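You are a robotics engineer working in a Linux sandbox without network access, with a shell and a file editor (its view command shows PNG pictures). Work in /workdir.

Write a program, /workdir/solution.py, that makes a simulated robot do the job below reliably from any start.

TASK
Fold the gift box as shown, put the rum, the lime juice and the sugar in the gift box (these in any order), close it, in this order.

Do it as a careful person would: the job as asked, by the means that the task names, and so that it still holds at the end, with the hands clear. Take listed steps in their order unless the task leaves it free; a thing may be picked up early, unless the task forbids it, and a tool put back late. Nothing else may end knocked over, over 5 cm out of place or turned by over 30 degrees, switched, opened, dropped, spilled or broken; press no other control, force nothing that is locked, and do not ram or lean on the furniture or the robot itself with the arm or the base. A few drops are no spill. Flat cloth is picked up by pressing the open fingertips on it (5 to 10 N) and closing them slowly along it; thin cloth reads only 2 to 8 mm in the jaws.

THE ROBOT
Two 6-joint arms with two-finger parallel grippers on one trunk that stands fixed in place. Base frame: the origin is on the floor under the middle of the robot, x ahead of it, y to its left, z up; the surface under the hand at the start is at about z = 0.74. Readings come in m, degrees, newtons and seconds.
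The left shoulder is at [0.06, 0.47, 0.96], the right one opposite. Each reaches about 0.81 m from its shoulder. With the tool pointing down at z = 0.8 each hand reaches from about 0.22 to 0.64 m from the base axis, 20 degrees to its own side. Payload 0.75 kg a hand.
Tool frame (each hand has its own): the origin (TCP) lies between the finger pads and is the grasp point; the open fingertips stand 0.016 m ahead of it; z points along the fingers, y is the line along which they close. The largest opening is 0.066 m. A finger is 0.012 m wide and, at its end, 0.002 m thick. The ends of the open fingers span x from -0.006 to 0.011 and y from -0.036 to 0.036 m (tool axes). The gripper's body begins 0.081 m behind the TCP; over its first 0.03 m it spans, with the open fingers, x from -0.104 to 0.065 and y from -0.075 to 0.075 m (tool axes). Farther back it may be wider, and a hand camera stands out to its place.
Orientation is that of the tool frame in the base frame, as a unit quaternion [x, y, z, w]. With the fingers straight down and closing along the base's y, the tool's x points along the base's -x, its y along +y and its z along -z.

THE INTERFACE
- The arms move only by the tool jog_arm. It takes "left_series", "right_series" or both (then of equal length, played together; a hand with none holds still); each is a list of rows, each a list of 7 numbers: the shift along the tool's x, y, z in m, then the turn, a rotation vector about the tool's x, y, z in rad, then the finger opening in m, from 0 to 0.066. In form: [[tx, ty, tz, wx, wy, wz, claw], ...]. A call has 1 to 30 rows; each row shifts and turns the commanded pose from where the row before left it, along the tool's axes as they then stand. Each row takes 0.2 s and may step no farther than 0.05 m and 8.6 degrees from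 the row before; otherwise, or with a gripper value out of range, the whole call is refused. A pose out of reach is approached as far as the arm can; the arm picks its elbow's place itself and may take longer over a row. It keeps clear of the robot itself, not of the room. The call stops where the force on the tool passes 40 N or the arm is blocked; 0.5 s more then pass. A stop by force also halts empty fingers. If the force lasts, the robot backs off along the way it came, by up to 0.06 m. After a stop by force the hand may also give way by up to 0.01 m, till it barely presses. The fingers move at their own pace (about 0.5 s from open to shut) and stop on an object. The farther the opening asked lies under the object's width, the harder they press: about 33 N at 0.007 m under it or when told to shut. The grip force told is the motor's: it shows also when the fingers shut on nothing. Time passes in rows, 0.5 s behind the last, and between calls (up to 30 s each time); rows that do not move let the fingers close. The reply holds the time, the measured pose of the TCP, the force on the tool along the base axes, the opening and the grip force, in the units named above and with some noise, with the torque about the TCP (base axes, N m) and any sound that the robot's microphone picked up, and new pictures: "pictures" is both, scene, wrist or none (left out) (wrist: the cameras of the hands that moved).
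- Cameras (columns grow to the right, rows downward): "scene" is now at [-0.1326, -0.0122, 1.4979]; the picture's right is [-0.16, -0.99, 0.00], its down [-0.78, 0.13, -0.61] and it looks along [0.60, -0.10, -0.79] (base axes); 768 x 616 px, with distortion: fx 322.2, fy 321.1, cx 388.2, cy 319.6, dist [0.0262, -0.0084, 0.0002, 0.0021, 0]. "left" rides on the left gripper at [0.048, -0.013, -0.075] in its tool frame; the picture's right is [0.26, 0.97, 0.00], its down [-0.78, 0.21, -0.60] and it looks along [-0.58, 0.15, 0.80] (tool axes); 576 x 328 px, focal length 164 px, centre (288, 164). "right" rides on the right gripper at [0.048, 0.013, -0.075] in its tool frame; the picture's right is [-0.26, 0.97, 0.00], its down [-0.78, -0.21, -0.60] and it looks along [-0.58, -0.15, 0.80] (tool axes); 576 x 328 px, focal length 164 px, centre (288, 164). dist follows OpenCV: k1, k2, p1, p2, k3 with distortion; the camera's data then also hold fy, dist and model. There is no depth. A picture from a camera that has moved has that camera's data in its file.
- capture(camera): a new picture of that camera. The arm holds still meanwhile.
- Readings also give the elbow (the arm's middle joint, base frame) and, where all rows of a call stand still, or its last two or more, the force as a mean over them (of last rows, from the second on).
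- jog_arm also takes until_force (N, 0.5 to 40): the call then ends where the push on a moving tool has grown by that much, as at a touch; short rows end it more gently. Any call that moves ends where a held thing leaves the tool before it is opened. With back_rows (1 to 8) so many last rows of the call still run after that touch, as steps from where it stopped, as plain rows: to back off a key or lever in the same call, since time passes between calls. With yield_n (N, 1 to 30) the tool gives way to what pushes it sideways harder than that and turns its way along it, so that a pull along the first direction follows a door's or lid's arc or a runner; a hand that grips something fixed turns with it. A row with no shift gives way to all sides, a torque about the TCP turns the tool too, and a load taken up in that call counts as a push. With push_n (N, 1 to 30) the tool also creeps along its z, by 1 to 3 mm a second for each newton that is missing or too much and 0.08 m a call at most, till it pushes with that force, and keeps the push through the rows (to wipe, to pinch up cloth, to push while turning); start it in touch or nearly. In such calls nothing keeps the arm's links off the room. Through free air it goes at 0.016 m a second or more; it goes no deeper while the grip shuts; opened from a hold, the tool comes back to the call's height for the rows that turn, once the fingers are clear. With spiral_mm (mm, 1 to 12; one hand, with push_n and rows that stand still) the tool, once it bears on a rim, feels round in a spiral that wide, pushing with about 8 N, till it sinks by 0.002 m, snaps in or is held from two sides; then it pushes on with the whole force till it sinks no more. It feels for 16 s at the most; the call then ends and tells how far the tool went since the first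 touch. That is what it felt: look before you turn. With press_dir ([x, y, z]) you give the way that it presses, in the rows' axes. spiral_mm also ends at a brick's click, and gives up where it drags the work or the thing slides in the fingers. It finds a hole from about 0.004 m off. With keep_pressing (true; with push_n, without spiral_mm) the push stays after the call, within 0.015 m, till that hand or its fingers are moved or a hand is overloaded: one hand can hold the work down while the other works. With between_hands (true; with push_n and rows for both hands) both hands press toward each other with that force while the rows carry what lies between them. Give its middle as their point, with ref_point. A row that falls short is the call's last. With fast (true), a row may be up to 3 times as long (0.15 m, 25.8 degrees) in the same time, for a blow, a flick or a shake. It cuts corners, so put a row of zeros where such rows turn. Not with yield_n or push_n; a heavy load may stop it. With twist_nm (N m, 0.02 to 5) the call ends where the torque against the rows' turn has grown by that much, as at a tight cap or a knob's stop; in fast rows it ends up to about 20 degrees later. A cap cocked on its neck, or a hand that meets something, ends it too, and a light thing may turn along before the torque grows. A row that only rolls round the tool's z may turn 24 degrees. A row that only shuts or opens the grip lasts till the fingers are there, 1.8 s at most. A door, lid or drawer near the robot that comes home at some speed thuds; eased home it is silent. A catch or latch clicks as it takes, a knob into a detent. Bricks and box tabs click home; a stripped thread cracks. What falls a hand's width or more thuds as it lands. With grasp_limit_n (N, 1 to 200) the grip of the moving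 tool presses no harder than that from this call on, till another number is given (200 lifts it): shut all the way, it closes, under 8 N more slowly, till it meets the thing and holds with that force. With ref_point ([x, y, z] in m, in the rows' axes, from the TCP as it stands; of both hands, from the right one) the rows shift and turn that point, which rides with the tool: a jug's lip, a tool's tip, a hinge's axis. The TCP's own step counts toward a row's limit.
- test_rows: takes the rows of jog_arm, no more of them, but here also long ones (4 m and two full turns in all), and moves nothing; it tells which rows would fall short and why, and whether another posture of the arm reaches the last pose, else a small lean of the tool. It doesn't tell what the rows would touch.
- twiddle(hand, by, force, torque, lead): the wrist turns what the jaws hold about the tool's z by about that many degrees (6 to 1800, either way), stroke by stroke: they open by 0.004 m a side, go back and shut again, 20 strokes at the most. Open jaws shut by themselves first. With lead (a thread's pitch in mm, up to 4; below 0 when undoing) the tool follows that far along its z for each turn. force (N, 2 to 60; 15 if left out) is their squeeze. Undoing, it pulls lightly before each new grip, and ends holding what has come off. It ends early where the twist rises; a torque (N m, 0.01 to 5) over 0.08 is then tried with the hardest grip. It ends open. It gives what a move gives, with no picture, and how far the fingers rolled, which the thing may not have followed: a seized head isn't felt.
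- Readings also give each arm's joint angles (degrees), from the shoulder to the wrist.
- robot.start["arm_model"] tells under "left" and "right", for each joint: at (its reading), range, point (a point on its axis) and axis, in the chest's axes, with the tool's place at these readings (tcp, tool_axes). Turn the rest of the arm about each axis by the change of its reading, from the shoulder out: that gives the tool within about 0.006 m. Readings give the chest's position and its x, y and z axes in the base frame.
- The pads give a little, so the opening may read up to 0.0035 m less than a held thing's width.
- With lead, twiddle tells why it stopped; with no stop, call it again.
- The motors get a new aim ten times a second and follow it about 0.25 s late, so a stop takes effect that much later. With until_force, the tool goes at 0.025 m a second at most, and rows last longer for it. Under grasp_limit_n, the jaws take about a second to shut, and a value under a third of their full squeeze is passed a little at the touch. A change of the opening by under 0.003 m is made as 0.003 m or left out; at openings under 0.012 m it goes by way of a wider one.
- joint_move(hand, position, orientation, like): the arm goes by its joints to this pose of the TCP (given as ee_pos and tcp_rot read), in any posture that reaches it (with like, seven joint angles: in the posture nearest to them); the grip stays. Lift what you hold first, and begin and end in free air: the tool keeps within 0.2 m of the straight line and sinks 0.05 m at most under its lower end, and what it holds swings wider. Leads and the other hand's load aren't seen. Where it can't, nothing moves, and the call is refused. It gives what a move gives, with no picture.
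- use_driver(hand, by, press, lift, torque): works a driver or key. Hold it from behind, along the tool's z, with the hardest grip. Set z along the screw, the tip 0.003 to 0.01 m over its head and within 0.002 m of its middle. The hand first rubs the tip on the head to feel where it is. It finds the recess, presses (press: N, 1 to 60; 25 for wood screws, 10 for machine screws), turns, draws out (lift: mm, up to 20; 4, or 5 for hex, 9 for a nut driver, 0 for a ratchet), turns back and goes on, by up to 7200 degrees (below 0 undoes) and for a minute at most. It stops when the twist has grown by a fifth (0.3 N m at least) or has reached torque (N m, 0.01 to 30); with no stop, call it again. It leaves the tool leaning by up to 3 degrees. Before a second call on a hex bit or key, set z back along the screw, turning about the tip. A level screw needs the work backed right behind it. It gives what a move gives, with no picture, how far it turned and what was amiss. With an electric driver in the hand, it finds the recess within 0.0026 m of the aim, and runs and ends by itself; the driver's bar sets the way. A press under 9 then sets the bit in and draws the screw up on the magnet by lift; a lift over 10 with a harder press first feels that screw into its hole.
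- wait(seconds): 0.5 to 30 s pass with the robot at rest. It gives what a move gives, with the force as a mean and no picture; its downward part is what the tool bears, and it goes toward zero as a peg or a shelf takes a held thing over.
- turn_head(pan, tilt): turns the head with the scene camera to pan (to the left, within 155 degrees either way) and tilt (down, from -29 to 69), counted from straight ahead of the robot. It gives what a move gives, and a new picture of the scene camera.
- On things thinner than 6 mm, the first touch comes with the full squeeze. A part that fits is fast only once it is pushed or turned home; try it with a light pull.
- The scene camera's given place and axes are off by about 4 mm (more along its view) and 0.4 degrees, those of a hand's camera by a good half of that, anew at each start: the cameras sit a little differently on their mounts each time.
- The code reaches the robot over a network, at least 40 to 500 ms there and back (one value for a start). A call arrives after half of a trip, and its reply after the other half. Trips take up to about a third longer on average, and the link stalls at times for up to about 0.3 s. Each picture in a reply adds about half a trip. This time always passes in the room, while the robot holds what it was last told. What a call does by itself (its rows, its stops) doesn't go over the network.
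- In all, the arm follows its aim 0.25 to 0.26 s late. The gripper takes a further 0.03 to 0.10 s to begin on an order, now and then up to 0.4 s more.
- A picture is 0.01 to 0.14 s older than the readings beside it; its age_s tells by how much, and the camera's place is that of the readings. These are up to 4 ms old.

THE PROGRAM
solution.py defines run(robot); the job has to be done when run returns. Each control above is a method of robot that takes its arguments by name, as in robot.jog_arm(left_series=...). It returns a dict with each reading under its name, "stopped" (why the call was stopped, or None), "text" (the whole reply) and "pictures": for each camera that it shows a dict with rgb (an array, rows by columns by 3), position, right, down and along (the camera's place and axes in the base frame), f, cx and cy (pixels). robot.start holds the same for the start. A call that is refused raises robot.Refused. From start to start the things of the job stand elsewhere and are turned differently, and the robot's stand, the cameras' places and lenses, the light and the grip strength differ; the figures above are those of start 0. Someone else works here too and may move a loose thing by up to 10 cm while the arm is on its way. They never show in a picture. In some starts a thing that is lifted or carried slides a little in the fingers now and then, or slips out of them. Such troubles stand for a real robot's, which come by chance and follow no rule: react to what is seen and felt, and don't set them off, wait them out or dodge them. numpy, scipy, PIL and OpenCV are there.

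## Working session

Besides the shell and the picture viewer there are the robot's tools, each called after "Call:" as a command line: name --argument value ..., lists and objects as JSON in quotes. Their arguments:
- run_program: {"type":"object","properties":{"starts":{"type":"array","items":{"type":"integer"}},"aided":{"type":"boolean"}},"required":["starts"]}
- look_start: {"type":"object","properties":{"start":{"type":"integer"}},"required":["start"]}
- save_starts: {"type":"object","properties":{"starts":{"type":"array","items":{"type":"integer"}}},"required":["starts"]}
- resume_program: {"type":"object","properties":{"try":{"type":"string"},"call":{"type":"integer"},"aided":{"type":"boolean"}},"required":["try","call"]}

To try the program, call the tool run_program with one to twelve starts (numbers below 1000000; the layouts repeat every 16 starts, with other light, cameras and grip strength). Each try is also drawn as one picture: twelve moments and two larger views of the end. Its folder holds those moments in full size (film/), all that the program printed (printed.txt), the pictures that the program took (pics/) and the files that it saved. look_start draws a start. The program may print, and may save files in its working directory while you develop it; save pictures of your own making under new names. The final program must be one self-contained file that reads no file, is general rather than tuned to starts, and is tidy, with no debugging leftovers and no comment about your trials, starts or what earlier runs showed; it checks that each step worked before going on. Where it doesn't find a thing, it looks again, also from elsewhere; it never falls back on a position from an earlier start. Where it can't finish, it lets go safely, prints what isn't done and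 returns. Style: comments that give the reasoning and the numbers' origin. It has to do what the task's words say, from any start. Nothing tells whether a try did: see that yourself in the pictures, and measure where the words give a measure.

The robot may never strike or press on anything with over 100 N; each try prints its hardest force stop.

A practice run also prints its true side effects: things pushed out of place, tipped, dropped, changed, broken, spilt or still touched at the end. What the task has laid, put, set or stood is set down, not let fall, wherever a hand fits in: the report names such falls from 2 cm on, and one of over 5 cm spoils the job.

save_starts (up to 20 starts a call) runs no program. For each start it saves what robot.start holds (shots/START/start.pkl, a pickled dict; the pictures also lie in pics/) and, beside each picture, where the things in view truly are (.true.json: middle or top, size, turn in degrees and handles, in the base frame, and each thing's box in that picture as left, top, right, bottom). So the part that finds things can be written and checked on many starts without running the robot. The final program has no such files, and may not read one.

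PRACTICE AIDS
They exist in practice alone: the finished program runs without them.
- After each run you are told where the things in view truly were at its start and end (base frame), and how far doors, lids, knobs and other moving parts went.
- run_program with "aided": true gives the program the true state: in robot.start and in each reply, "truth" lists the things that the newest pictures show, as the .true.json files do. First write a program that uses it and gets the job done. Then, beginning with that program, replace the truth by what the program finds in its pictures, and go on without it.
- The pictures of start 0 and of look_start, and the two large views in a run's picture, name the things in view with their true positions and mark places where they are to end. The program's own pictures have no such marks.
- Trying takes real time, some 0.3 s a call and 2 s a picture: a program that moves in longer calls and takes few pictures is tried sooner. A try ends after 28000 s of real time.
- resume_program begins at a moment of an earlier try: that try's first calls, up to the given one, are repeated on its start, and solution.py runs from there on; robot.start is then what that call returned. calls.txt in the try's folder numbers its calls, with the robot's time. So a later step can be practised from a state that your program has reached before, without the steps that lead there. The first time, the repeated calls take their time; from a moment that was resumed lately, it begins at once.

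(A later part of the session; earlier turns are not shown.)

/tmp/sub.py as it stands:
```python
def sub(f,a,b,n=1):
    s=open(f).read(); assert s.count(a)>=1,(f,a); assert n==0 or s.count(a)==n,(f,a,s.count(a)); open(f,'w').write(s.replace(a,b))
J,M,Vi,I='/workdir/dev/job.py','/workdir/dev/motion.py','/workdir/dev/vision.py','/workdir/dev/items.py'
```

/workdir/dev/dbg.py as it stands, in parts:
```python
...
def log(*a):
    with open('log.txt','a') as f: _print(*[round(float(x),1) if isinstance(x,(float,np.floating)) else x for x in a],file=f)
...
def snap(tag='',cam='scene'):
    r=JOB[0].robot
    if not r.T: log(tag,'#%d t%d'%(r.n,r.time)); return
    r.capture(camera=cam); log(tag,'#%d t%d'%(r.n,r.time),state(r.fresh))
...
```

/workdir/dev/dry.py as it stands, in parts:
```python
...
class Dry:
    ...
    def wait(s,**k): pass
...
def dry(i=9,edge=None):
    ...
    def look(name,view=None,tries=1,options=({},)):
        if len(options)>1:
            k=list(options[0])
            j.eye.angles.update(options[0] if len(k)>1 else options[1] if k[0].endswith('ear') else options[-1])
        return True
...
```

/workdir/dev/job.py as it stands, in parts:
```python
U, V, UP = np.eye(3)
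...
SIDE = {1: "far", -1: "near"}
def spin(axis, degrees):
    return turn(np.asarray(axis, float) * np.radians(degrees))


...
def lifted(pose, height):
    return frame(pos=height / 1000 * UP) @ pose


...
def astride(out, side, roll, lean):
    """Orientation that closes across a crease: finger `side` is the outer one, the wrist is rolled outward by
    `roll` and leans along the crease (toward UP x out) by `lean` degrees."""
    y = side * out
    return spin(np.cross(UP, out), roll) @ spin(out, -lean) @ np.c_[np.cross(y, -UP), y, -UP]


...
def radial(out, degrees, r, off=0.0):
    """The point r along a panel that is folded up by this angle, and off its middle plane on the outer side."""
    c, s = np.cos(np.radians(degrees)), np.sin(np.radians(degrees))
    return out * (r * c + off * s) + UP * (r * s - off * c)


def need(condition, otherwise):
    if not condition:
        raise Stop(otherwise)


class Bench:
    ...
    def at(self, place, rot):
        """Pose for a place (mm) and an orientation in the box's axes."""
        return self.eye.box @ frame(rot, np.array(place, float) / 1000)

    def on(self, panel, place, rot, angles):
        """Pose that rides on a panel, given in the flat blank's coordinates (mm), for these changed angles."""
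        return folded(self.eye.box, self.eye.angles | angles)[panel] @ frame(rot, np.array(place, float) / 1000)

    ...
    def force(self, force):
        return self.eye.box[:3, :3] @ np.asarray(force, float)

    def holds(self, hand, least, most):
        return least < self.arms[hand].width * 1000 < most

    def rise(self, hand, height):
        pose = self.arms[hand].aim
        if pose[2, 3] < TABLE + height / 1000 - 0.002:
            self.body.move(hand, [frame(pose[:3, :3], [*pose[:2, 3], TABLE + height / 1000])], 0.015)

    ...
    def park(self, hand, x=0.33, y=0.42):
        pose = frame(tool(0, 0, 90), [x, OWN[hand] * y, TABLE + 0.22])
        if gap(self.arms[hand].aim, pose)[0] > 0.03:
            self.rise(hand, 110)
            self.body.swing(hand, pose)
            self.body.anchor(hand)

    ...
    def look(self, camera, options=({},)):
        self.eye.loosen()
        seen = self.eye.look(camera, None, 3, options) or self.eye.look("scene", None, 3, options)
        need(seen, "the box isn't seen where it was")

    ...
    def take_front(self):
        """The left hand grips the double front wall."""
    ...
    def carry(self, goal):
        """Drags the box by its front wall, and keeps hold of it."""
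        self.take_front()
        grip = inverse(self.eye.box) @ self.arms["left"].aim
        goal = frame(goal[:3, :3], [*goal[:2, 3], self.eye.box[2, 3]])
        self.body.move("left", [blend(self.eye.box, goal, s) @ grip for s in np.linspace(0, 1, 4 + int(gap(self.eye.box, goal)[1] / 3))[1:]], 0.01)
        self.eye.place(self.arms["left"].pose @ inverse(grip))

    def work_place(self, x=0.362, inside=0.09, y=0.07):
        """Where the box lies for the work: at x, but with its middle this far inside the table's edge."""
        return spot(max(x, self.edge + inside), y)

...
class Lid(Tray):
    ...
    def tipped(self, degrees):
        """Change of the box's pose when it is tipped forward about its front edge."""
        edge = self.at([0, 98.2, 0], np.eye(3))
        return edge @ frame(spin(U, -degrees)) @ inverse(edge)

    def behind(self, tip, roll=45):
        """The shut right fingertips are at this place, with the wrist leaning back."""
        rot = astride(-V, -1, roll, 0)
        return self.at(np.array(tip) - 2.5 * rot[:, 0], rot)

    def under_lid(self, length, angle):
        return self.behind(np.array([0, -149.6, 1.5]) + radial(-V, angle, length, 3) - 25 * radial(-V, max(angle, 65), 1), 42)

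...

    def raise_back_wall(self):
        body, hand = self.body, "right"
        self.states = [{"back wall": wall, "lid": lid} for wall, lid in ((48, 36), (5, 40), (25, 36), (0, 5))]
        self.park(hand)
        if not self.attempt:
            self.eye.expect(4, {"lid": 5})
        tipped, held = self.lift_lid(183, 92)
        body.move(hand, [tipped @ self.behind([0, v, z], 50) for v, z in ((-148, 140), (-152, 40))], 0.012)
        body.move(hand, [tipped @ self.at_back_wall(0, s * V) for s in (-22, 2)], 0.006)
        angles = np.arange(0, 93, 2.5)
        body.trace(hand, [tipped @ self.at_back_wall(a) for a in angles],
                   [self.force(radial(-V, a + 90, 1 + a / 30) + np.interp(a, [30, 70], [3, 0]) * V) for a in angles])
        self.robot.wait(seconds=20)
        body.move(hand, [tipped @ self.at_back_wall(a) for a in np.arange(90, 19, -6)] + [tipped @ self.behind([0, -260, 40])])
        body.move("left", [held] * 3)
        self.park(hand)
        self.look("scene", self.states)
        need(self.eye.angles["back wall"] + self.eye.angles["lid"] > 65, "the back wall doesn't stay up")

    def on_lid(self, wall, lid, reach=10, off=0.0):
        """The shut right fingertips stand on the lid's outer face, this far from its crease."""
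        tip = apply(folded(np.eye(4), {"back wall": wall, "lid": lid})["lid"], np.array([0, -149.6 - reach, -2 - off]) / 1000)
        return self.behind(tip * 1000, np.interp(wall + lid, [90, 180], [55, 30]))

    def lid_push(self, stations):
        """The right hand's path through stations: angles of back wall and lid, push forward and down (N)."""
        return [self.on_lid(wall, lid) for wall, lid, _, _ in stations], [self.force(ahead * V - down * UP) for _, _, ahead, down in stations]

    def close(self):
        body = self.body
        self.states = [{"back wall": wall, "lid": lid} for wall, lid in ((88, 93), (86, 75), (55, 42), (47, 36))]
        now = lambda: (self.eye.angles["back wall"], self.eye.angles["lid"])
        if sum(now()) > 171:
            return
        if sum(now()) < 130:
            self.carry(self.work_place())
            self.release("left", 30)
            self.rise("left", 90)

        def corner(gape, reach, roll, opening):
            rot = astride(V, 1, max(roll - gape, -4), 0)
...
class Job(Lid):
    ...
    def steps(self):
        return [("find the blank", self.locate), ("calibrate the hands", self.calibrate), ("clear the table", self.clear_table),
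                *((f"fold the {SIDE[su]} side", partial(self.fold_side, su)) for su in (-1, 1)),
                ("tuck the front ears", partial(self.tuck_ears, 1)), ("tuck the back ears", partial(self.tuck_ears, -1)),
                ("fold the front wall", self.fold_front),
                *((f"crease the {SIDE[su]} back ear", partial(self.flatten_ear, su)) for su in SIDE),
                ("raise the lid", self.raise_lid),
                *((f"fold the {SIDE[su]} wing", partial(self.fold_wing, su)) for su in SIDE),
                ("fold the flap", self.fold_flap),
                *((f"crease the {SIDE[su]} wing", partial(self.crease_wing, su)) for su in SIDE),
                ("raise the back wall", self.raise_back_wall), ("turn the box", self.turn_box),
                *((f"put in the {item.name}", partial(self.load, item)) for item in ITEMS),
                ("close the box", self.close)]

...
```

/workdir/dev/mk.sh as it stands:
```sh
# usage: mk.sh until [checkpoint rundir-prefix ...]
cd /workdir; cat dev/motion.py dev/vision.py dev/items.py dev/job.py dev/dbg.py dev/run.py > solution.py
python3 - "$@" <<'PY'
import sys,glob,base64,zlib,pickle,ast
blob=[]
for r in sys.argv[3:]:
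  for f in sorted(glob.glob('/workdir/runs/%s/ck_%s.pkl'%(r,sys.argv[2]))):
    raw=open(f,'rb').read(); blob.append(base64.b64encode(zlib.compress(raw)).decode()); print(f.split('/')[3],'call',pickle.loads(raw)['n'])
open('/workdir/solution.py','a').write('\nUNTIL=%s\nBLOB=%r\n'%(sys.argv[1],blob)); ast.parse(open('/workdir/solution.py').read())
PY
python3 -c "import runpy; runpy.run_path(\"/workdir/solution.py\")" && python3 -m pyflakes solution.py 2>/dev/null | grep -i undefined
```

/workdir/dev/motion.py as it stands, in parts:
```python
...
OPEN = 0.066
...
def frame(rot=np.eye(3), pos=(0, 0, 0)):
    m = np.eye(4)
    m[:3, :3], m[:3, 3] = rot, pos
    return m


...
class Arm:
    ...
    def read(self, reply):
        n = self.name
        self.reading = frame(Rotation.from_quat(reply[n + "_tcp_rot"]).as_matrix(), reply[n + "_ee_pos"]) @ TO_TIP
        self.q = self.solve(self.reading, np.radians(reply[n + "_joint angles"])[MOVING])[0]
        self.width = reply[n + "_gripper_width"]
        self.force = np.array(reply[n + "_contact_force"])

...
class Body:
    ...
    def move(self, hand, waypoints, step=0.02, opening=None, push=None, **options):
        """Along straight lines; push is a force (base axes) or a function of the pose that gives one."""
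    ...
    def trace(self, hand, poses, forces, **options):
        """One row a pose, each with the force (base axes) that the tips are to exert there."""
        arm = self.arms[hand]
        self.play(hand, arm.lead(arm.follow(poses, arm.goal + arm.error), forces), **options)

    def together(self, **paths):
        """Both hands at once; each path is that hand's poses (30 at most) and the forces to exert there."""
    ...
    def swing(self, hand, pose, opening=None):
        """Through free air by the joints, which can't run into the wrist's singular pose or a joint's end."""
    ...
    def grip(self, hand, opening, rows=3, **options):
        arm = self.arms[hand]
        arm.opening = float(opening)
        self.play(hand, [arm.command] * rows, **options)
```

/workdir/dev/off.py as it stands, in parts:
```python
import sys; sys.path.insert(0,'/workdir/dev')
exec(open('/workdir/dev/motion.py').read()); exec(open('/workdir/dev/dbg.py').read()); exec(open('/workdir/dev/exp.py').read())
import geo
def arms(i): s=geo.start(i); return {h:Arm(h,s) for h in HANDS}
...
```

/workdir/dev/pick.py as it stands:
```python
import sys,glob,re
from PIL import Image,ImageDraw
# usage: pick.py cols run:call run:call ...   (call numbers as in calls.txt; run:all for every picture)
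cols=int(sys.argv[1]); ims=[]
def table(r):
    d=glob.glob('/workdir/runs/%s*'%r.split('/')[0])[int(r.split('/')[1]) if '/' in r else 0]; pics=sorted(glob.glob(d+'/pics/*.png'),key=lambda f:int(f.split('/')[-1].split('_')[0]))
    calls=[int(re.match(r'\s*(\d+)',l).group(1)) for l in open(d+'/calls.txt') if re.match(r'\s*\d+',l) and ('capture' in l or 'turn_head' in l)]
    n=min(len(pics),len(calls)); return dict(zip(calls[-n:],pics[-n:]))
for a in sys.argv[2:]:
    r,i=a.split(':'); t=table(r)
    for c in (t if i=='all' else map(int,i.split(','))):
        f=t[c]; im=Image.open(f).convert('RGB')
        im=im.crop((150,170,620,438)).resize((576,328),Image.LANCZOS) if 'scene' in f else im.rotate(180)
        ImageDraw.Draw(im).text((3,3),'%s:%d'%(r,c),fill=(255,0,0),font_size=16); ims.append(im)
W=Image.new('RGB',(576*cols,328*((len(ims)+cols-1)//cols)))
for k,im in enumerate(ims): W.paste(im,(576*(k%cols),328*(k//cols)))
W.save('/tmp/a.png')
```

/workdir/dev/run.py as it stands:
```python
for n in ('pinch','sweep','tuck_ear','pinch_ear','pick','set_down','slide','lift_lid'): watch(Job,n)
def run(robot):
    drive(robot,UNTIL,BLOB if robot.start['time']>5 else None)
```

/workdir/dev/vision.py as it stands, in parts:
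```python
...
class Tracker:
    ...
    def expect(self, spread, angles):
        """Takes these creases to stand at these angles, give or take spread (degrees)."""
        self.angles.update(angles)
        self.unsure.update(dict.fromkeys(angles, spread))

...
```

Call:
run_program --starts '[100,101,103,106]'

```text
start 100: the program ran to its end; ended at 1947 s after 788 calls; force stops 0; side effects: none; picture: runs/099_start100/film.png
truly, at the start (base frame, m): gift box middle [0.353, 0.116, 0.741], turned -160.0 degrees; rum middle [0.667, 0.346, 0.751], turned 132.0 degrees; gift box inside top [0.354, 0.115, 0.743], turned -160.0 degrees; lime juice middle [0.549, -0.358, 0.75], turned 116.0 degrees; sugar middle [0.424, -0.318, 0.751], turned -66.0 degrees; gift box right side middle [0.242, 0.076, 0.741], turned to 0.0 degrees (shut 90.0, open 0.0); gift box back wall middle [0.396, 0.001, 0.741], turned to -0.0 degrees (shut 90.0, open 0.0); gift box front wall middle [0.311, 0.232, 0.741], turned to -0.0 degrees (shut 90.0, open 0.0); gift box right lid wing middle [0.336, -0.151, 0.741], turned to 0.0 degrees (shut 90.0, open 0.0); gift box left side middle [0.465, 0.157, 0.741], turned to 0.0 degrees (shut 90.0, open 0.0); gift box right back ear middle [0.284, -0.039, 0.741], turned to 0.0 degrees (shut 90.0, open 0.0); gift box wall top middle [0.301, 0.26, 0.741], turned to -0.0 degrees (shut 90.0, open 0.0); gift box right front ear middle [0.201, 0.191, 0.741], turned to -0.0 degrees (shut 90.0, open 0.0); gift box lid middle [0.436, -0.11, 0.741], turned to 0.0 degrees (shut 90.0, open 0.0); gift box left back ear middle [0.506, 0.042, 0.741], turned to 0.0 degrees (shut 90.0, open 0.0); gift box left front ear middle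 [0.423, 0.272, 0.741], turned to -0.0 degrees (shut 90.0, open 0.0)
truly, at the end (base frame, m): gift box middle [0.37, 0.071, 0.741], turned -180.0 degrees; rum middle [0.409, 0.091, 0.754], turned 180.0 degrees; gift box inside top [0.37, 0.069, 0.743], turned -180.0 degrees; lime juice middle [0.325, 0.096, 0.753], turned 169.0 degrees; sugar middle [0.36, 0.015, 0.754], turned 0.0 degrees; gift box wall top middle [0.37, 0.164, 0.795], turned to 87.8 degrees (shut 90.0, open 0.0); gift box front wall middle [0.37, 0.167, 0.768], turned to 89.5 degrees (shut 90.0, open 0.0); gift box inner wall middle [0.37, 0.161, 0.769], turned to 92.5 degrees (shut 90.0, open 0.0); gift box lid middle [0.37, 0.064, 0.791], turned to 94.3 degrees (shut 90.0, open 0.0); gift box right side middle [0.279, 0.07, 0.768], turned to 90.6 degrees (shut 90.0, open 0.0); gift box right lid wing middle [0.284, 0.066, 0.77], turned to 93.7 degrees (shut 90.0, open 0.0); gift box left side middle [0.461, 0.071, 0.768], turned to 90.0 degrees (shut 90.0, open 0.0); gift box left lid wing middle [0.455, 0.066, 0.77], turned to 95.9 degrees (shut 90.0, open 0.0); gift box back wall middle [0.37, -0.027, 0.768], turned to 87.8 degrees (shut 90.0, open 0.0)
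truly, parts that move: gift box right side turns from 90 (shut) to 0 (open) degrees: 0 at the start, 0 to 161 on the way, 90.6 at the end; gift box back wall turns from 90 (shut) to 0 (open) degrees: -0 at the start, -1.8 to 90.6 on the way, 87.8 at the end; gift box front wall turns from 90 (shut) to 0 (open) degrees: -0 at the start, -0.1 to 90.6 on the way, 89.5 at the end; gift box right lid wing turns from 90 (shut) to 0 (open) degrees: 0 at the start, -0.7 to 161.9 on the way, 93.7 at the end; gift box left side turns from 90 (shut) to 0 (open) degrees: 0 at the start, -0.1 to 160 on the way, 90 at the end; gift box right back ear turns from 90 (shut) to 0 (open) degrees: 0 at the start, -78 to 172 on the way, 90 at the end; gift box wall top turns from 90 (shut) to 0 (open) degrees: -0 at the start, -0 to 96.6 on the way, 87.8 at the end; gift box right front ear turns from 90 (shut) to 0 (open) degrees: -0 at the start, -78.1 to 163.3 on the way, 89.6 at the end
clear the table: stopped in row 3 (right hand): the held thing left the tool; the commanded pose is now the measured one
close the box: the lid doesn't stay shut
close the box: the lid doesn't go down
The box is folded, filled and closed.

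start 101: the program ran to its end; ended at 1360 s after 609 calls; force stops 0; side effects: none; picture: runs/099_start101/film.png
truly, at the start (base frame, m): gift box middle [0.308, 0.027, 0.741], turned 162.0 degrees; rum middle [0.582, 0.317, 0.751], turned -109.0 degrees; gift box inside top [0.308, 0.026, 0.743], turned 162.0 degrees; lime juice middle [0.564, -0.332, 0.75], turned -9.0 degrees; sugar middle [0.34, -0.358, 0.751], turned -97.0 degrees; gift box left lid wing middle [0.333, -0.239, 0.741], turned to 0.0 degrees (shut 90.0, open 0.0); gift box left back ear middle [0.382, -0.126, 0.741], turned to 0.0 degrees (shut 90.0, open 0.0); gift box lid middle [0.232, -0.202, 0.741], turned to 0.0 degrees (shut 90.0, open 0.0); gift box front wall middle [0.347, 0.144, 0.741], turned to -0.0 degrees (shut 90.0, open 0.0); gift box wall top middle [0.357, 0.172, 0.741], turned to -0.0 degrees (shut 90.0, open 0.0); gift box lid flap middle [0.196, -0.309, 0.741], turned to 0.0 degrees (shut 90.0, open 0.0); gift box left side middle [0.42, -0.01, 0.741], turned to 0.0 degrees (shut 90.0, open 0.0); gift box left front ear middle [0.459, 0.106, 0.741], turned to -0.0 degrees (shut 90.0, open 0.0); gift box inner wall middle [0.366, 0.2, 0.741], turned to -0.0 degrees (shut 90.0, open 0.0); gift box back wall middle [0.269, -0.09, 0.741], turned to -0.0 degrees (shut 90.0, open 0.0); gift box right side middle [0.196, 0.064, 0.741], turned to 0.0 degrees (shut 90.0, open 0.0)
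truly, at the end (base frame, m): gift box middle [0.365, 0.062, 0.741], turned 180.0 degrees; rum middle [0.404, 0.072, 0.754], turned 180.0 degrees; gift box inside top [0.365, 0.061, 0.743], turned 180.0 degrees; lime juice middle [0.321, 0.082, 0.753], turned 167.0 degrees; sugar middle [0.359, 0.003, 0.754], turned 0.0 degrees; gift box wall top middle [0.366, 0.156, 0.795], turned to 80.9 degrees (shut 90.0, open 0.0); gift box front wall middle [0.366, 0.159, 0.768], turned to 89.5 degrees (shut 90.0, open 0.0); gift box inner wall middle [0.366, 0.152, 0.769], turned to 98.2 degrees (shut 90.0, open 0.0); gift box lid middle [0.365, 0.056, 0.791], turned to 93.5 degrees (shut 90.0, open 0.0); gift box right side middle [0.273, 0.063, 0.768], turned to 89.7 degrees (shut 90.0, open 0.0); gift box right lid wing middle [0.28, 0.059, 0.77], turned to 94.8 degrees (shut 90.0, open 0.0); gift box left lid wing middle [0.45, 0.058, 0.77], turned to 96.9 degrees (shut 90.0, open 0.0); gift box left side middle [0.457, 0.062, 0.768], turned to 89.6 degrees (shut 90.0, open 0.0); gift box back wall middle [0.364, -0.035, 0.768], turned to 88.5 degrees (shut 90.0, open 0.0)
truly, parts that move: gift box left lid wing turns from 90 (shut) to 0 (open) degrees: 0 at the start, -0.2 to 166.3 on the way, 96.9 at the end; gift box left back ear turns from 90 (shut) to 0 (open) degrees: 0 at the start, -77.1 to 171.1 on the way, 89.5 at the end; gift box lid turns from 90 (shut) to 0 (open) degrees: 0 at the start, -1.5 to 113.2 on the way, 93.5 at the end; gift box front wall turns from 90 (shut) to 0 (open) degrees: -0 at the start, -0.1 to 90.5 on the way, 89.5 at the end; gift box wall top turns from 90 (shut) to 0 (open) degrees: -0 at the start, -0 to 97.3 on the way, 80.9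 at the end; gift box lid flap turns from 90 (shut) to 0 (open) degrees: 0 at the start, -18.4 to 146.9 on the way, 86.4 at the end; gift box left side turns from 90 (shut) to 0 (open) degrees: 0 at the start, 0 to 160.8 on the way, 89.6 at the end; gift box left front ear turns from 90 (shut) to 0 (open) degrees: -0 at the start, -77.2 to 162.1 on the way, 89.6 at the end
The box is folded, filled and closed.

start 103: the program ran to its end; ended at 1600 s after 652 calls; force stops 0; side effects: none; picture: runs/099_start103/film.png
truly, at the start (base frame, m): gift box middle [0.445, 0.128, 0.741], turned 160.0 degrees; rum middle [0.425, 0.418, 0.751], turned 18.0 degrees; gift box inside top [0.445, 0.126, 0.743], turned 160.0 degrees; lime juice middle [0.71, -0.382, 0.75], turned 52.0 degrees; sugar middle [0.423, -0.338, 0.751], turned 54.0 degrees; gift box right back ear middle [0.292, 0.053, 0.741], turned to 0.0 degrees (shut 90.0, open 0.0); gift box lid flap middle [0.324, -0.206, 0.741], turned to 0.0 degrees (shut 90.0, open 0.0); gift box right side middle [0.334, 0.168, 0.741], turned to 0.0 degrees (shut 90.0, open 0.0); gift box lid middle [0.363, -0.099, 0.741], turned to 0.0 degrees (shut 90.0, open 0.0); gift box right lid wing middle [0.26, -0.066, 0.741], turned to 0.0 degrees (shut 90.0, open 0.0); gift box back wall middle [0.403, 0.012, 0.741], turned to -0.0 degrees (shut 90.0, open 0.0); gift box left lid wing middle [0.463, -0.139, 0.741], turned to 0.0 degrees (shut 90.0, open 0.0); gift box right front ear middle [0.376, 0.283, 0.741], turned to -0.0 degrees (shut 90.0, open 0.0); gift box left back ear middle [0.514, -0.027, 0.741], turned to 0.0 degrees (shut 90.0, open 0.0); gift box front wall middle [0.487, 0.244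, 0.741], turned to -0.0 degrees (shut 90.0, open 0.0); gift box wall top middle [0.497, 0.272, 0.741], turned to -0.0 degrees (shut 90.0, open 0.0)
truly, at the end (base frame, m): gift box middle [0.367, 0.068, 0.741], turned -180.0 degrees; rum middle [0.409, 0.082, 0.754], turned -178.0 degrees; gift box inside top [0.367, 0.067, 0.743], turned -180.0 degrees; lime juice middle [0.322, 0.091, 0.753], turned 169.0 degrees; sugar middle [0.359, 0.011, 0.754], turned -176.0 degrees; gift box wall top middle [0.366, 0.162, 0.795], turned to 82.3 degrees (shut 90.0, open 0.0); gift box front wall middle [0.366, 0.165, 0.768], turned to 89.5 degrees (shut 90.0, open 0.0); gift box inner wall middle [0.366, 0.158, 0.769], turned to 96.9 degrees (shut 90.0, open 0.0); gift box lid middle [0.367, 0.062, 0.791], turned to 93.3 degrees (shut 90.0, open 0.0); gift box right side middle [0.276, 0.068, 0.768], turned to 90.3 degrees (shut 90.0, open 0.0); gift box right lid wing middle [0.281, 0.064, 0.77], turned to 93.5 degrees (shut 90.0, open 0.0); gift box left lid wing middle [0.451, 0.066, 0.77], turned to 97.7 degrees (shut 90.0, open 0.0); gift box left side middle [0.459, 0.069, 0.768], turned to 89.6 degrees (shut 90.0, open 0.0); gift box back wall middle [0.368, -0.029, 0.768], turned to 88.7 degrees (shut 90.0, open 0.0)
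truly, parts that move: gift box right back ear turns from 90 (shut) to 0 (open) degrees: 0 at the start, -78.8 to 172 on the way, 91 at the end; gift box lid flap turns from 90 (shut) to 0 (open) degrees: 0 at the start, -13.3 to 146.4 on the way, 86.7 at the end; gift box right side turns from 90 (shut) to 0 (open) degrees: 0 at the start, 0 to 161.2 on the way, 90.3 at the end; gift box lid turns from 90 (shut) to 0 (open) degrees: 0 at the start, -1.5 to 112.1 on the way, 93.3 at the end; gift box right lid wing turns from 90 (shut) to 0 (open) degrees: 0 at the start, 0 to 160.5 on the way, 93.5 at the end; gift box back wall turns from 90 (shut) to 0 (open) degrees: -0 at the start, -1.8 to 90.8 on the way, 88.7 at the end; gift box left lid wing turns from 90 (shut) to 0 (open) degrees: 0 at the start, 0 to 168.6 on the way, 97.7 at the end; gift box right front ear turns from 90 (shut) to 0 (open) degrees: -0 at the start, -78.9 to 162.8 on the way, 89.6 at the end
put in the sugar: stopped in row 9 (right hand): the held thing left the tool; the commanded pose is now the measured one
The box is folded, filled and closed.

start 106: the program ran to its end; ended at 1297 s after 606 calls; force stops 0; side effects: none; picture: runs/099_start106/film.png
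truly, at the start (base frame, m): gift box middle [0.432, 0.045, 0.741], turned 158.0 degrees; rum middle [0.527, 0.479, 0.751], turned -114.0 degrees; gift box inside top [0.431, 0.043, 0.743], turned 158.0 degrees; lime juice middle [0.514, -0.306, 0.75], turned 28.0 degrees; sugar middle [0.297, -0.397, 0.751], turned 179.0 degrees; gift box right side middle [0.322, 0.09, 0.741], turned to 0.0 degrees (shut 90.0, open 0.0); gift box right front ear middle [0.37, 0.203, 0.741], turned to -0.0 degrees (shut 90.0, open 0.0); gift box front wall middle [0.479, 0.159, 0.741], turned to -0.0 degrees (shut 90.0, open 0.0); gift box right back ear middle [0.276, -0.023, 0.741], turned to 0.0 degrees (shut 90.0, open 0.0); gift box wall top middle [0.49, 0.186, 0.741], turned to -0.0 degrees (shut 90.0, open 0.0); gift box inner wall middle [0.502, 0.214, 0.741], turned to -0.0 degrees (shut 90.0, open 0.0); gift box lid middle [0.339, -0.178, 0.741], turned to 0.0 degrees (shut 90.0, open 0.0); gift box back wall middle [0.385, -0.069, 0.741], turned to -0.0 degrees (shut 90.0, open 0.0); gift box right lid wing middle [0.238, -0.14, 0.741], turned to 0.0 degrees (shut 90.0, open 0.0); gift box lid flap middle [0.296, -0.283, 0.741], turned to 0.0 degrees (shut 90.0, open 0.0); gift box left lid wing middle [0.438, -0.223, 0.741], turned to 0.0 degrees (shut 90.0, open 0.0)
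truly, at the end (base frame, m): gift box middle [0.363, 0.071, 0.741], turned -179.0 degrees; rum middle [0.403, 0.092, 0.754], turned -179.0 degrees; gift box inside top [0.363, 0.07, 0.743], turned -179.0 degrees; lime juice middle [0.319, 0.092, 0.753], turned 169.0 degrees; sugar middle [0.357, 0.014, 0.754], turned 1.0 degrees; gift box wall top middle [0.361, 0.165, 0.795], turned to 82.2 degrees (shut 90.0, open 0.0); gift box front wall middle [0.361, 0.168, 0.768], turned to 89.5 degrees (shut 90.0, open 0.0); gift box inner wall middle [0.361, 0.161, 0.769], turned to 97.0 degrees (shut 90.0, open 0.0); gift box lid middle [0.363, 0.065, 0.791], turned to 93.9 degrees (shut 90.0, open 0.0); gift box right side middle [0.271, 0.07, 0.768], turned to 89.6 degrees (shut 90.0, open 0.0); gift box right lid wing middle [0.277, 0.066, 0.77], turned to 93.0 degrees (shut 90.0, open 0.0); gift box left side middle [0.455, 0.073, 0.768], turned to 89.6 degrees (shut 90.0, open 0.0); gift box left lid wing middle [0.448, 0.069, 0.77], turned to 94.7 degrees (shut 90.0, open 0.0); gift box back wall middle [0.365, -0.026, 0.768], turned to 88.2 degrees (shut 90.0, open 0.0); gift box right back ear middle [0.302, -0.023, 0.768], turned to 89.5 degrees (shut 90.0, open 0.0)
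truly, parts that move: gift box right side turns from 90 (shut) to 0 (open) degrees: 0 at the start, 0 to 161.2 on the way, 89.6 at the end; gift box right front ear turns from 90 (shut) to 0 (open) degrees: -0 at the start, -78.8 to 162.9 on the way, 89.6 at the end; gift box front wall turns from 90 (shut) to 0 (open) degrees: -0 at the start, -0.1 to 90.5 on the way, 89.5 at the end; gift box right back ear turns from 90 (shut) to 0 (open) degrees: 0 at the start, -78.8 to 172 on the way, 89.5 at the end; gift box wall top turns from 90 (shut) to 0 (open) degrees: -0 at the start, -0 to 97.5 on the way, 82.2 at the end; gift box inner wall turns from 90 (shut) to 0 (open) degrees: -0 at the start, -0.1 to 110.7 on the way, 97 at the end; gift box lid turns from 90 (shut) to 0 (open) degrees: 0 at the start, -1.4 to 111.9 on the way, 93.9 at the end; gift box back wall turns from 90 (shut) to 0 (open) degrees: -0 at the start, -2.2 to 90.5 on the way, 88.2 at the end
put in the sugar: stopped in row 20 (right hand): the held thing left the tool; the commanded pose is now the measured one
The box is folded, filled and closed.
```

```bash
cd /workdir; grep -E "capture|turn_head" runs/099_start100/calls.txt | tail -16 | awk '{print $1}' | paste -sd,; n=$(grep -E "capture" runs/099_start100/calls.txt | tail -12 | awk '{print $1}' | paste -sd,); python3 dev/pick.py 3 099_start100:$n
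```

```text
681,686,694,697,718,726,727,729,736,739,754,755,757,764,767,788
```

View /tmp/a.png

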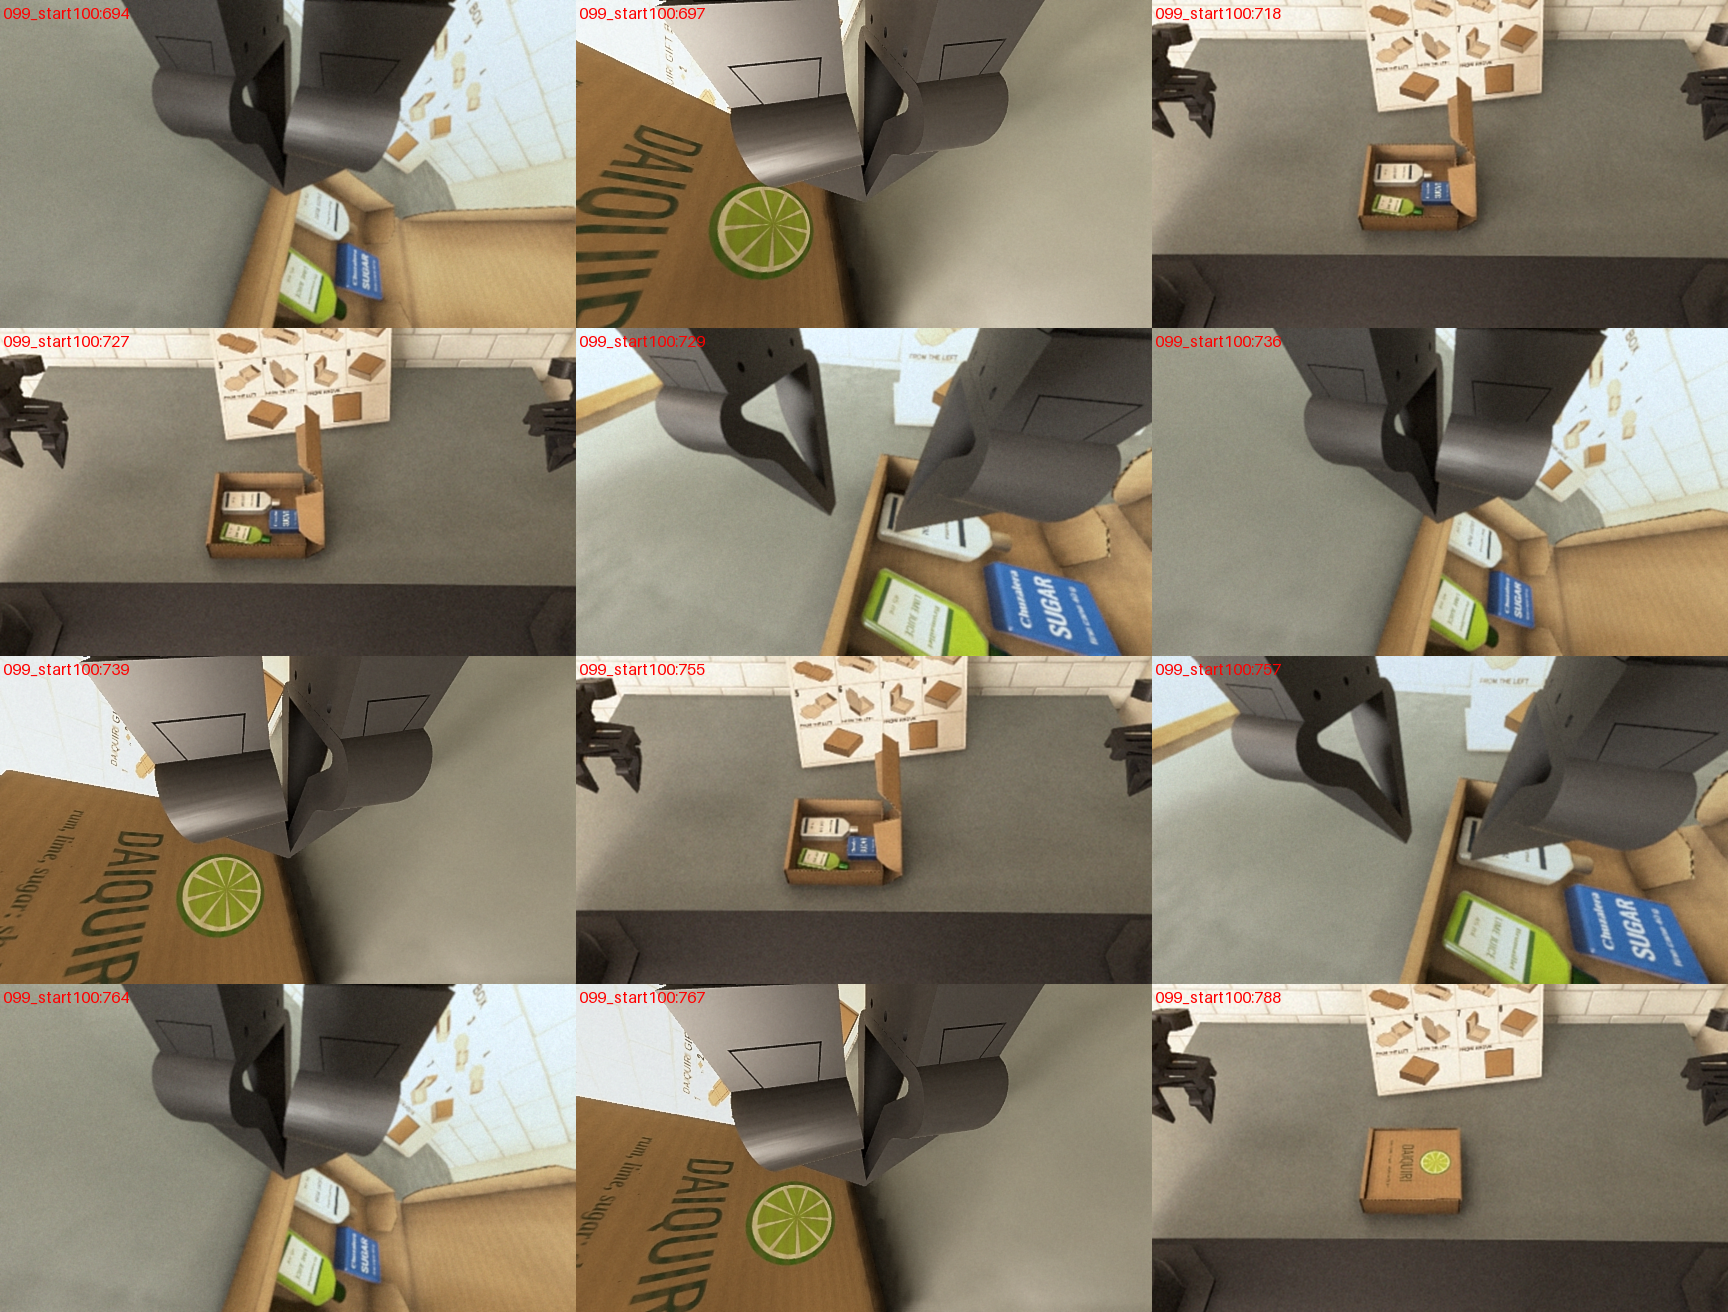

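```bash
cd /workdir; cp dev/job.py dev/job_v099.py; python3 - <<'E'
exec(open('/tmp/sub.py').read())
s=open(J).read()
a=s.index("    def under_lid(self"); b=s.index("    def on_lid(self")
new='''    def raise_back_wall(self):
        """The left hand tips the box so that the right fingertips get under the back wall, and lowers it as they push."""
        body, self.states = self.body, [{"back wall": wall} for wall in (40, 20, 0)]
        self.park("right")
        self.carry(self.work_place())
        held, start = self.arms["left"].aim, max(self.eye.angles["back wall"] - 8, 0)
        tilt = lambda wall: np.interp(wall, [0, 92], [42, 8])

        def pose(wall, off=0):
            tip = np.array([0, -96.7, 1.5]) + radial(-V, wall, 42, 2 + off)
            return self.tipped(tilt(wall)) @ self.behind(tip, np.interp(wall, [0, 92], [120, 50]))

        def swing_wall(angles, force):
            push = [self.force(radial(-V, a + tilt(a) + 90, force * (0.2 + a / 115))) for a in angles]
            body.together(left=([self.tipped(tilt(a)) @ held for a in angles], [-f for f in push]), right=([pose(a) for a in angles], push))

        clear = lambda wall: frame(pos=self.force(-0.28 * V)) @ pose(wall, 30)
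        body.swing("right", clear(start), 0)
        self.look("right")
        body.move("left", [self.tipped(t) @ held for t in np.linspace(0, tilt(start), 12)[1:]], 0.01)
        snap('      tipped')
        body.move("right", [pose(start, 30)])
        snap('      in')
        body.move("right", [pose(start)], 0.006)
        snap('      touch')
        swing_wall(np.linspace(start, 92, 30), 5)
        snap('      up'); log('        ', self.arms["right"].pose[:3, 3] * 1000 - pose(92)[:3, 3] * 1000, self.arms["right"].force, self.arms["left"].force)
        self.robot.wait(seconds=20)
        swing_wall(np.linspace(92, 30, 14), 0)
        body.move("right", [pose(30, 30), clear(30)])
        body.move("left", [self.tipped(t) @ held for t in np.linspace(tilt(30), 0, 10)[1:]] + [held], 0.01)
        self.park("right")
        self.eye.expect(6, {"lid": self.eye.angles["lid"]})
        self.look("scene", self.states)
        need(self.eye.angles["back wall"] > 27, "the back wall doesn't stay up")

    def look_at_lid(self, options=({},)):
        self.eye.expect(4, {crease: self.eye.angles[crease] for crease in ("back wall", "lid")})
        self.look("right", options)

    def fold_wing(self, su):
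        body, hand, wing = self.body, "right", SIDE[su] + " wing"
        rot = spin(UP, su * (15 + 5 * su)) @ np.c_[-U, UP, V]
        pose = lambda a, back=0: self.on(wing, [su * 121, -304 - back, 1.5], rot, {wing: a})
        self.states = [{wing: a} for a in (0, 35, 74, 96)]
        self.take_front()
        body.swing(hand, pose(self.eye.angles[wing], 90), 0.05)
        self.look_at_lid(self.states if self.attempt else [{}])
        start = self.eye.angles[wing]
        if start < 62:
            body.move(hand, [pose(start)], 0.012)
            body.grip(hand, 0, 4, grasp_limit_n=200)
            need(self.holds(hand, 0.8, 6), "the fingers missed the wing")
            self.eye.expect(6, {wing: 74})
            body.move(hand, [pose(a) for a in np.arange(start, 141, 5)])
            self.robot.wait(seconds=2)
            snap('      bent')
            need(self.holds(hand, 0.8, 6), "the wing slipped from the fingers")
            body.move(hand, [pose(a) for a in np.arange(140, 70, -6)])
            body.grip(hand, 0.03, 2)
            body.move(hand, [pose(70, 90)], 0.015)
        self.squeeze_wing(su)
        self.look_at_lid([{wing: 74}, {wing: 96}])
        need(self.eye.angles[wing] > 87, "the wing doesn't stay upright")

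    def squeeze_wing(self, su):
        """One finger goes behind the lid while the other pushes the wing over, then they close on both."""
        body, rot = self.body, spin(UP, su * 9) @ np.c_[-U, UP, V]

        def pose(inside, behind, opening, back=0):
            """The fingers' leading edge is this far inside the crease, and the lower finger this far behind the lid."""
            edge = rot[:, 0] * (11 if su > 0 else -6)
            return self.on("lid", np.array([su * (87.2 - inside), -290 - back, opening / 2 - behind]) - edge, rot, {})

        way = (-25, 12, 46), (0, 10, 43), (20, 4, 36), (30, 1, 24), (33, 0, 15)
        body.move("right", [pose(*way[0], 100)], opening=0.046)
        self.look_at_lid()
        body.move("right", [pose(*way[0])], 0.012)
        for place in way[1:]:
            body.move("right", [pose(*place)] * 2, 0.004, opening=place[2] / 1000, gradually=True)
            snap('      squeeze %s' % (place,), "right"); log('        ', self.arms["right"].width * 1000)
        self.robot.wait(seconds=3)
        for place in way[2::-1]:
            body.move("right", [pose(*place)] * 2, 0.006, opening=place[2] / 1000, gradually=True)
        body.move("right", [pose(*way[0], 100)], 0.015)

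    def fold_flap(self):
        body, hand = self.body, "right"
        creases = "back wall", "lid", "flap"
        pose = lambda angles, back=0: self.on("flap", [0, -358 - back, 1.5], np.c_[-U, UP, V], dict(zip(creases, angles)))
        now = lambda: np.array([self.eye.angles[crease] for crease in creases])
        self.states = [dict(zip(creases, angles)) for angles in ((36, -5, 0), (30, -12, 45), (30, -12, 80))]
        self.take_front()
        body.swing(hand, pose(now(), 55), 0.05)
        self.look_at_lid()
        body.move(hand, [pose(now())], 0.012)
        body.grip(hand, 0, 4, grasp_limit_n=200)
        need(self.holds(hand, 0.8, 6), "the fingers missed the flap")
        stations = [now(), (30, -15, 60), (27, -33, 116), (27, -33, 93)]
        for a, b in zip(stations, stations[1:]):
            body.move(hand, [pose(step) for step in np.linspace(a, b, int(np.abs(np.subtract(a, b)).max() / 3) + 2)[1:]])
            snap('      station')
        need(self.holds(hand, 0.8, 6), "the flap slipped from the fingers")
        # The outer finger stays on the flap while the inner one lifts away.
        rot = astride(-V, -1, 3, 0)
        swept = lambda angle, opening, give: self.at(np.array([0, give - 325.5, 1.5]) + radial(-V, angle, 33, 1.5) + opening / 2 * rot[:, 1], rot)
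        body.move(hand, [swept(88, 3, 0)], 0.004)
        body.move(hand, [swept(92, 66, 2)], 0.011, opening=OPEN)
        snap('      opened')
        angles = np.arange(92, 135, 3)
        body.trace(hand, [swept(a, 66, 4) for a in angles], [self.force(radial(-V, a + 90, 1.2 + a / 40)) for a in angles])
        self.robot.wait(seconds=1)
        snap('      swept')
        body.move(hand, [swept(a, 66, 4) for a in np.arange(132, 71, -8)])
        body.move(hand, [frame(pos=self.force([0, -0.03, 0.02])) @ self.arms[hand].aim], 0.008)
        self.rise(hand, 150)
        self.park(hand)
        self.look("scene", self.states[1:])
        need(self.eye.angles["flap"] > 68, "the flap doesn't stay up")

    def crease_lid(self):
        """Bends the lid on its crease, so that it stands steeply and keeps off the table's things when the box is turned."""
        body, self.states = self.body, [{"back wall": 32, "lid": lid} for lid in (25, 5, -12)]
        self.take_front()
        wall, slope = self.eye.angles["back wall"], self.eye.angles["back wall"] + self.eye.angles["lid"]

        def pose(angle, off=0):
            hinge = np.array([0, -96.7, 1.5]) + radial(-V, np.interp(angle, [slope, 112], [wall, 45]), 52.9)
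            return self.behind(hinge + radial(-V, angle, 183, 3 + off) - 25 * radial(-V, max(angle, 65), 1), 42)

        first = frame(pos=self.force(-0.03 * V)) @ pose(slope - 3)
        body.swing("right", lifted(first, 70), 0)
        self.look_at_lid()
        body.move("right", [first, pose(slope - 3)], 0.01)
        body.move("right", [pose(a) for a in np.arange(slope, 113, 2.5)])
        snap('      bent')
        self.robot.wait(seconds=10)
        body.move("right", [pose(a) for a in np.arange(112, 40, -5)])
        body.move("right", [frame(pos=self.force([0, -0.05, 0.02])) @ self.arms["right"].aim])
        self.park("right")
        self.look("scene", self.states)
        need(self.eye.angles["lid"] > 10, "the lid doesn't stay up")

'''
s=s[:a]+new+s[b:]
open(J,'w').write(s)
sub(J,'''                ("raise the lid", self.raise_lid),
''','''                ("raise the back wall", self.raise_back_wall),
''')
sub(J,'''                ("fold the flap", self.fold_flap),
                *((f"crease the {SIDE[su]} wing", partial(self.crease_wing, su)) for su in SIDE),
                ("raise the back wall", self.raise_back_wall), ("turn the box", self.turn_box),
''','''                ("fold the flap", self.fold_flap), ("crease the lid", self.crease_lid),
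                ("raise the back wall again", self.raise_back_wall), ("turn the box", self.turn_box),
''')
D='/workdir/dev/dry.py'
sub(D,"j.eye.angles.update(options[0] if len(k)>1 else options[1] if k[0].endswith('ear') else options[-1])","j.eye.angles.update(options[-1] if 'flap' in k else options[0] if len(k)>1 or k[0]=='back wall' else options[1] if k[0].endswith('ear') else options[-1])\n            if k==['back wall'] and j.eye.angles['lid']<5: j.eye.angles.update({'back wall':35,'lid':-6})")
sub('/workdir/dev/dbg.py',",'slide','lift_lid')",",'slide')")
E
python3 dev/dry.py 9 2 | cut -c1-230 | grep -E "back wall|wing|flap|lid  |the lid|start"
```

```text
start 9
raise the back wall        hands 131 table 36 plate 74 -card -432 straight 100 J5 28 limit 35 
fold the far wing          hands 291 table 82 plate 121 -card -560 straight 78 J5 35 limit 13[fold_wing:554] lid 4[squeeze_wing:579/fold_wing:561] 
fold the near wing         hands 322 table 84 plate 10 -card -481 straight 100 J5 40 limit 15[fold_wing:550] lid 11 
fold the flap              hands 215 table 96 plate 60 -card -406 straight 102 J5 39 limit 23 lid 0[fold_flap:607] 
crease the lid             hands 160 table 72 plate 119 -card -413 straight 93 J5 41 limit 47 lid 37 
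raise the back wall again  hands 142 table 55 plate 109 -card -424 straight 100 J5 28 limit 37 lid -11[swing_wall:514/raise_back_wall:525] 
start 2
raise the back wall        hands 131 table 36 plate 98 -card -456 straight 95 J5 31 limit 33 
fold the far wing          hands 291 table 82 plate 140 -card -584 straight 70 J5 36 limit 17[fold_wing:554] lid 4[squeeze_wing:579/fold_wing:561] 
fold the near wing         hands 322 table 84 plate 24 -card -506 straight 93 J5 41 limit 19[fold_wing:550] lid 11 
fold the flap              hands 215 table 96 plate 79 -card -430 straight 98 J5 41 limit 28 lid 0[fold_flap:607] 
crease the lid             hands 160 table 72 plate 132 -card -437 straight 88 J5 44 limit 45 lid 37 
raise the back wall again  hands 142 table 55 plate 119 -card -448 straight 95 J5 31 limit 34 lid -11[swing_wall:514/raise_back_wall:525] Traceback (most recent call last):
  File "<stdin>", line 161, in <module>
  File "<string>", line 2, in sub
AssertionError: ('/workdir/dev/dbg.py', ",'slide','lift_lid')")
```

```bash
cd /workdir; python3 - <<'E'
exec(open('/tmp/sub.py').read())
sub('/workdir/dev/dbg.py',"'slide','lift_lid')","'slide')")
sub(J,"-290 - back","-292 - back")
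E
sh dev/mk.sh 15 10 '097_start35' '097_start48'; echo "TRIES=1" >> solution.py
```

```text
097_start35 call 427
097_start48 call 415Traceback (most recent call last):
  File "<stdin>", line 2, in <module>
  File "<string>", line 2, in sub
AssertionError: ('/workdir/dev/dbg.py', "'slide','lift_lid')")
Traceback (most recent call last):
  File "<string>", line 1, in <module>
    import runpy; runpy.run_path("/workdir/solution.py")
                  ~~~~~~~~~~~~~~^^^^^^^^^^^^^^^^^^^^^^^^
  File "/workdir/solution.py", line 1800, in <module>
    for n in ('pinch','sweep','tuck_ear','pinch_ear','pick','set_down','slide','lift_lid'): watch(Job,n)
                                                                                            ~~~~~^^^^^^^
  File "/workdir/solution.py", line 1769, in watch
    f=getattr(cls,name)
AttributeError: type object 'Job' has no attribute 'lift_lid'
```

```bash
cd /workdir; python3 - <<'E'
exec(open('/tmp/sub.py').read())
sub('/workdir/dev/run.py',"'slide','lift_lid')","'slide')")
sub(J,"-290 - back","-292 - back")
E
sh dev/mk.sh 15 10 '097_start35' '097_start48'; echo "TRIES=1" >> solution.py
```

```text
097_start35 call 427
097_start48 call 415
```

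Call:
resume_program --try "097_start48" --call 415 --aided true

```text
start 48: the program ran to its end; ended at 1019 s after 90 calls; force stops 0; side effects: none; picture: runs/100_start48/film.png
truly, at the start (base frame, m): gift box middle [0.375, -0.069, 0.741], turned -167.0 degrees; rum middle [0.313, 0.324, 0.751], turned 140.0 degrees; gift box inside top [0.375, -0.071, 0.743], turned -167.0 degrees; lime juice middle [0.274, -0.44, 0.75], turned -178.0 degrees; sugar middle [0.512, -0.509, 0.751], turned -35.0 degrees; gift box front wall middle [0.347, 0.051, 0.741], turned to -0.0 degrees (shut 90.0, open 0.0); gift box wall top middle [0.34, 0.08, 0.741], turned to -0.0 degrees (shut 90.0, open 0.0); gift box inner wall middle [0.334, 0.108, 0.741], turned to -0.0 degrees (shut 90.0, open 0.0); gift box right front ear middle [0.232, 0.023, 0.741], turned to -0.0 degrees (shut 90.0, open 0.0); gift box right side middle [0.259, -0.096, 0.741], turned to 0.0 degrees (shut 90.0, open 0.0); gift box left front ear middle [0.462, 0.076, 0.741], turned to -0.0 degrees (shut 90.0, open 0.0); gift box left side middle [0.49, -0.043, 0.741], turned to 0.0 degrees (shut 90.0, open 0.0); gift box right lid wing middle [0.324, -0.332, 0.741], turned to 0.0 degrees (shut 90.0, open 0.0); gift box back wall middle [0.402, -0.19, 0.741], turned to -0.0 degrees (shut 90.0, open 0.0); gift box lid middle [0.429, -0.305, 0.741], turned to 0.0 degrees (shut 90.0, open 0.0); gift box lid flap middle [0.454, -0.415, 0.741], turned to 0.0 degrees (shut 90.0, open 0.0)
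truly, at the end (base frame, m): gift box middle [0.361, 0.066, 0.741], turned -178.0 degrees; rum middle [0.317, 0.442, 0.751], turned 138.0 degrees; gift box inside top [0.362, 0.064, 0.743], turned -178.0 degrees; lime juice middle [0.319, -0.516, 0.75], turned 180.0 degrees; sugar middle [0.512, -0.509, 0.751], turned -35.0 degrees; gift box lid flap middle [0.374, -0.245, 0.885], turned to -1.4 degrees (shut 90.0, open 0.0); gift box right lid wing middle [0.278, -0.145, 0.842], turned to 77.8 degrees (shut 90.0, open 0.0); gift box lid middle [0.37, -0.15, 0.823], turned to -1.6 degrees (shut 90.0, open 0.0); gift box wall top middle [0.358, 0.159, 0.795], turned to 80.4 degrees (shut 90.0, open 0.0); gift box front wall middle [0.358, 0.163, 0.768], turned to 89.5 degrees (shut 90.0, open 0.0); gift box inner wall middle [0.358, 0.156, 0.77], turned to 98.7 degrees (shut 90.0, open 0.0); gift box left lid wing middle [0.461, -0.138, 0.842], turned to 78.0 degrees (shut 90.0, open 0.0); gift box right side middle [0.27, 0.062, 0.768], turned to 89.8 degrees (shut 90.0, open 0.0); gift box left side middle [0.453, 0.069, 0.768], turned to 90.0 degrees (shut 90.0, open 0.0); gift box back wall middle [0.366, -0.052, 0.757], turned to 35.1 degrees (shut 90.0, open 0.0)
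truly, parts that move: gift box front wall turns from 90 (shut) to 0 (open) degrees: -0 at the start, -0.1 to 90.5 on the way, 89.5 at the end; gift box wall top turns from 90 (shut) to 0 (open) degrees: -0 at the start, -0 to 88.9 on the way, 80.4 at the end; gift box inner wall turns from 90 (shut) to 0 (open) degrees: -0 at the start, -0 to 112 on the way, 98.7 at the end; gift box right front ear turns from 90 (shut) to 0 (open) degrees: -0 at the start, -78.2 to 161.5 on the way, 89.6 at the end; gift box right side turns from 90 (shut) to 0 (open) degrees: 0 at the start, 0 to 161 on the way, 89.8 at the end; gift box left front ear turns from 90 (shut) to 0 (open) degrees: -0 at the start, -76.8 to 161.2 on the way, 89.6 at the end; gift box left side turns from 90 (shut) to 0 (open) degrees: 0 at the start, 0 to 160.6 on the way, 90 at the end; gift box right lid wing turns from 90 (shut) to 0 (open) degrees: 0 at the start, 0 to 137.2 on the way, 77.8 at the end
fold the near wing: the wing doesn't stay upright
GAVE UP 12 fold the near wing
```

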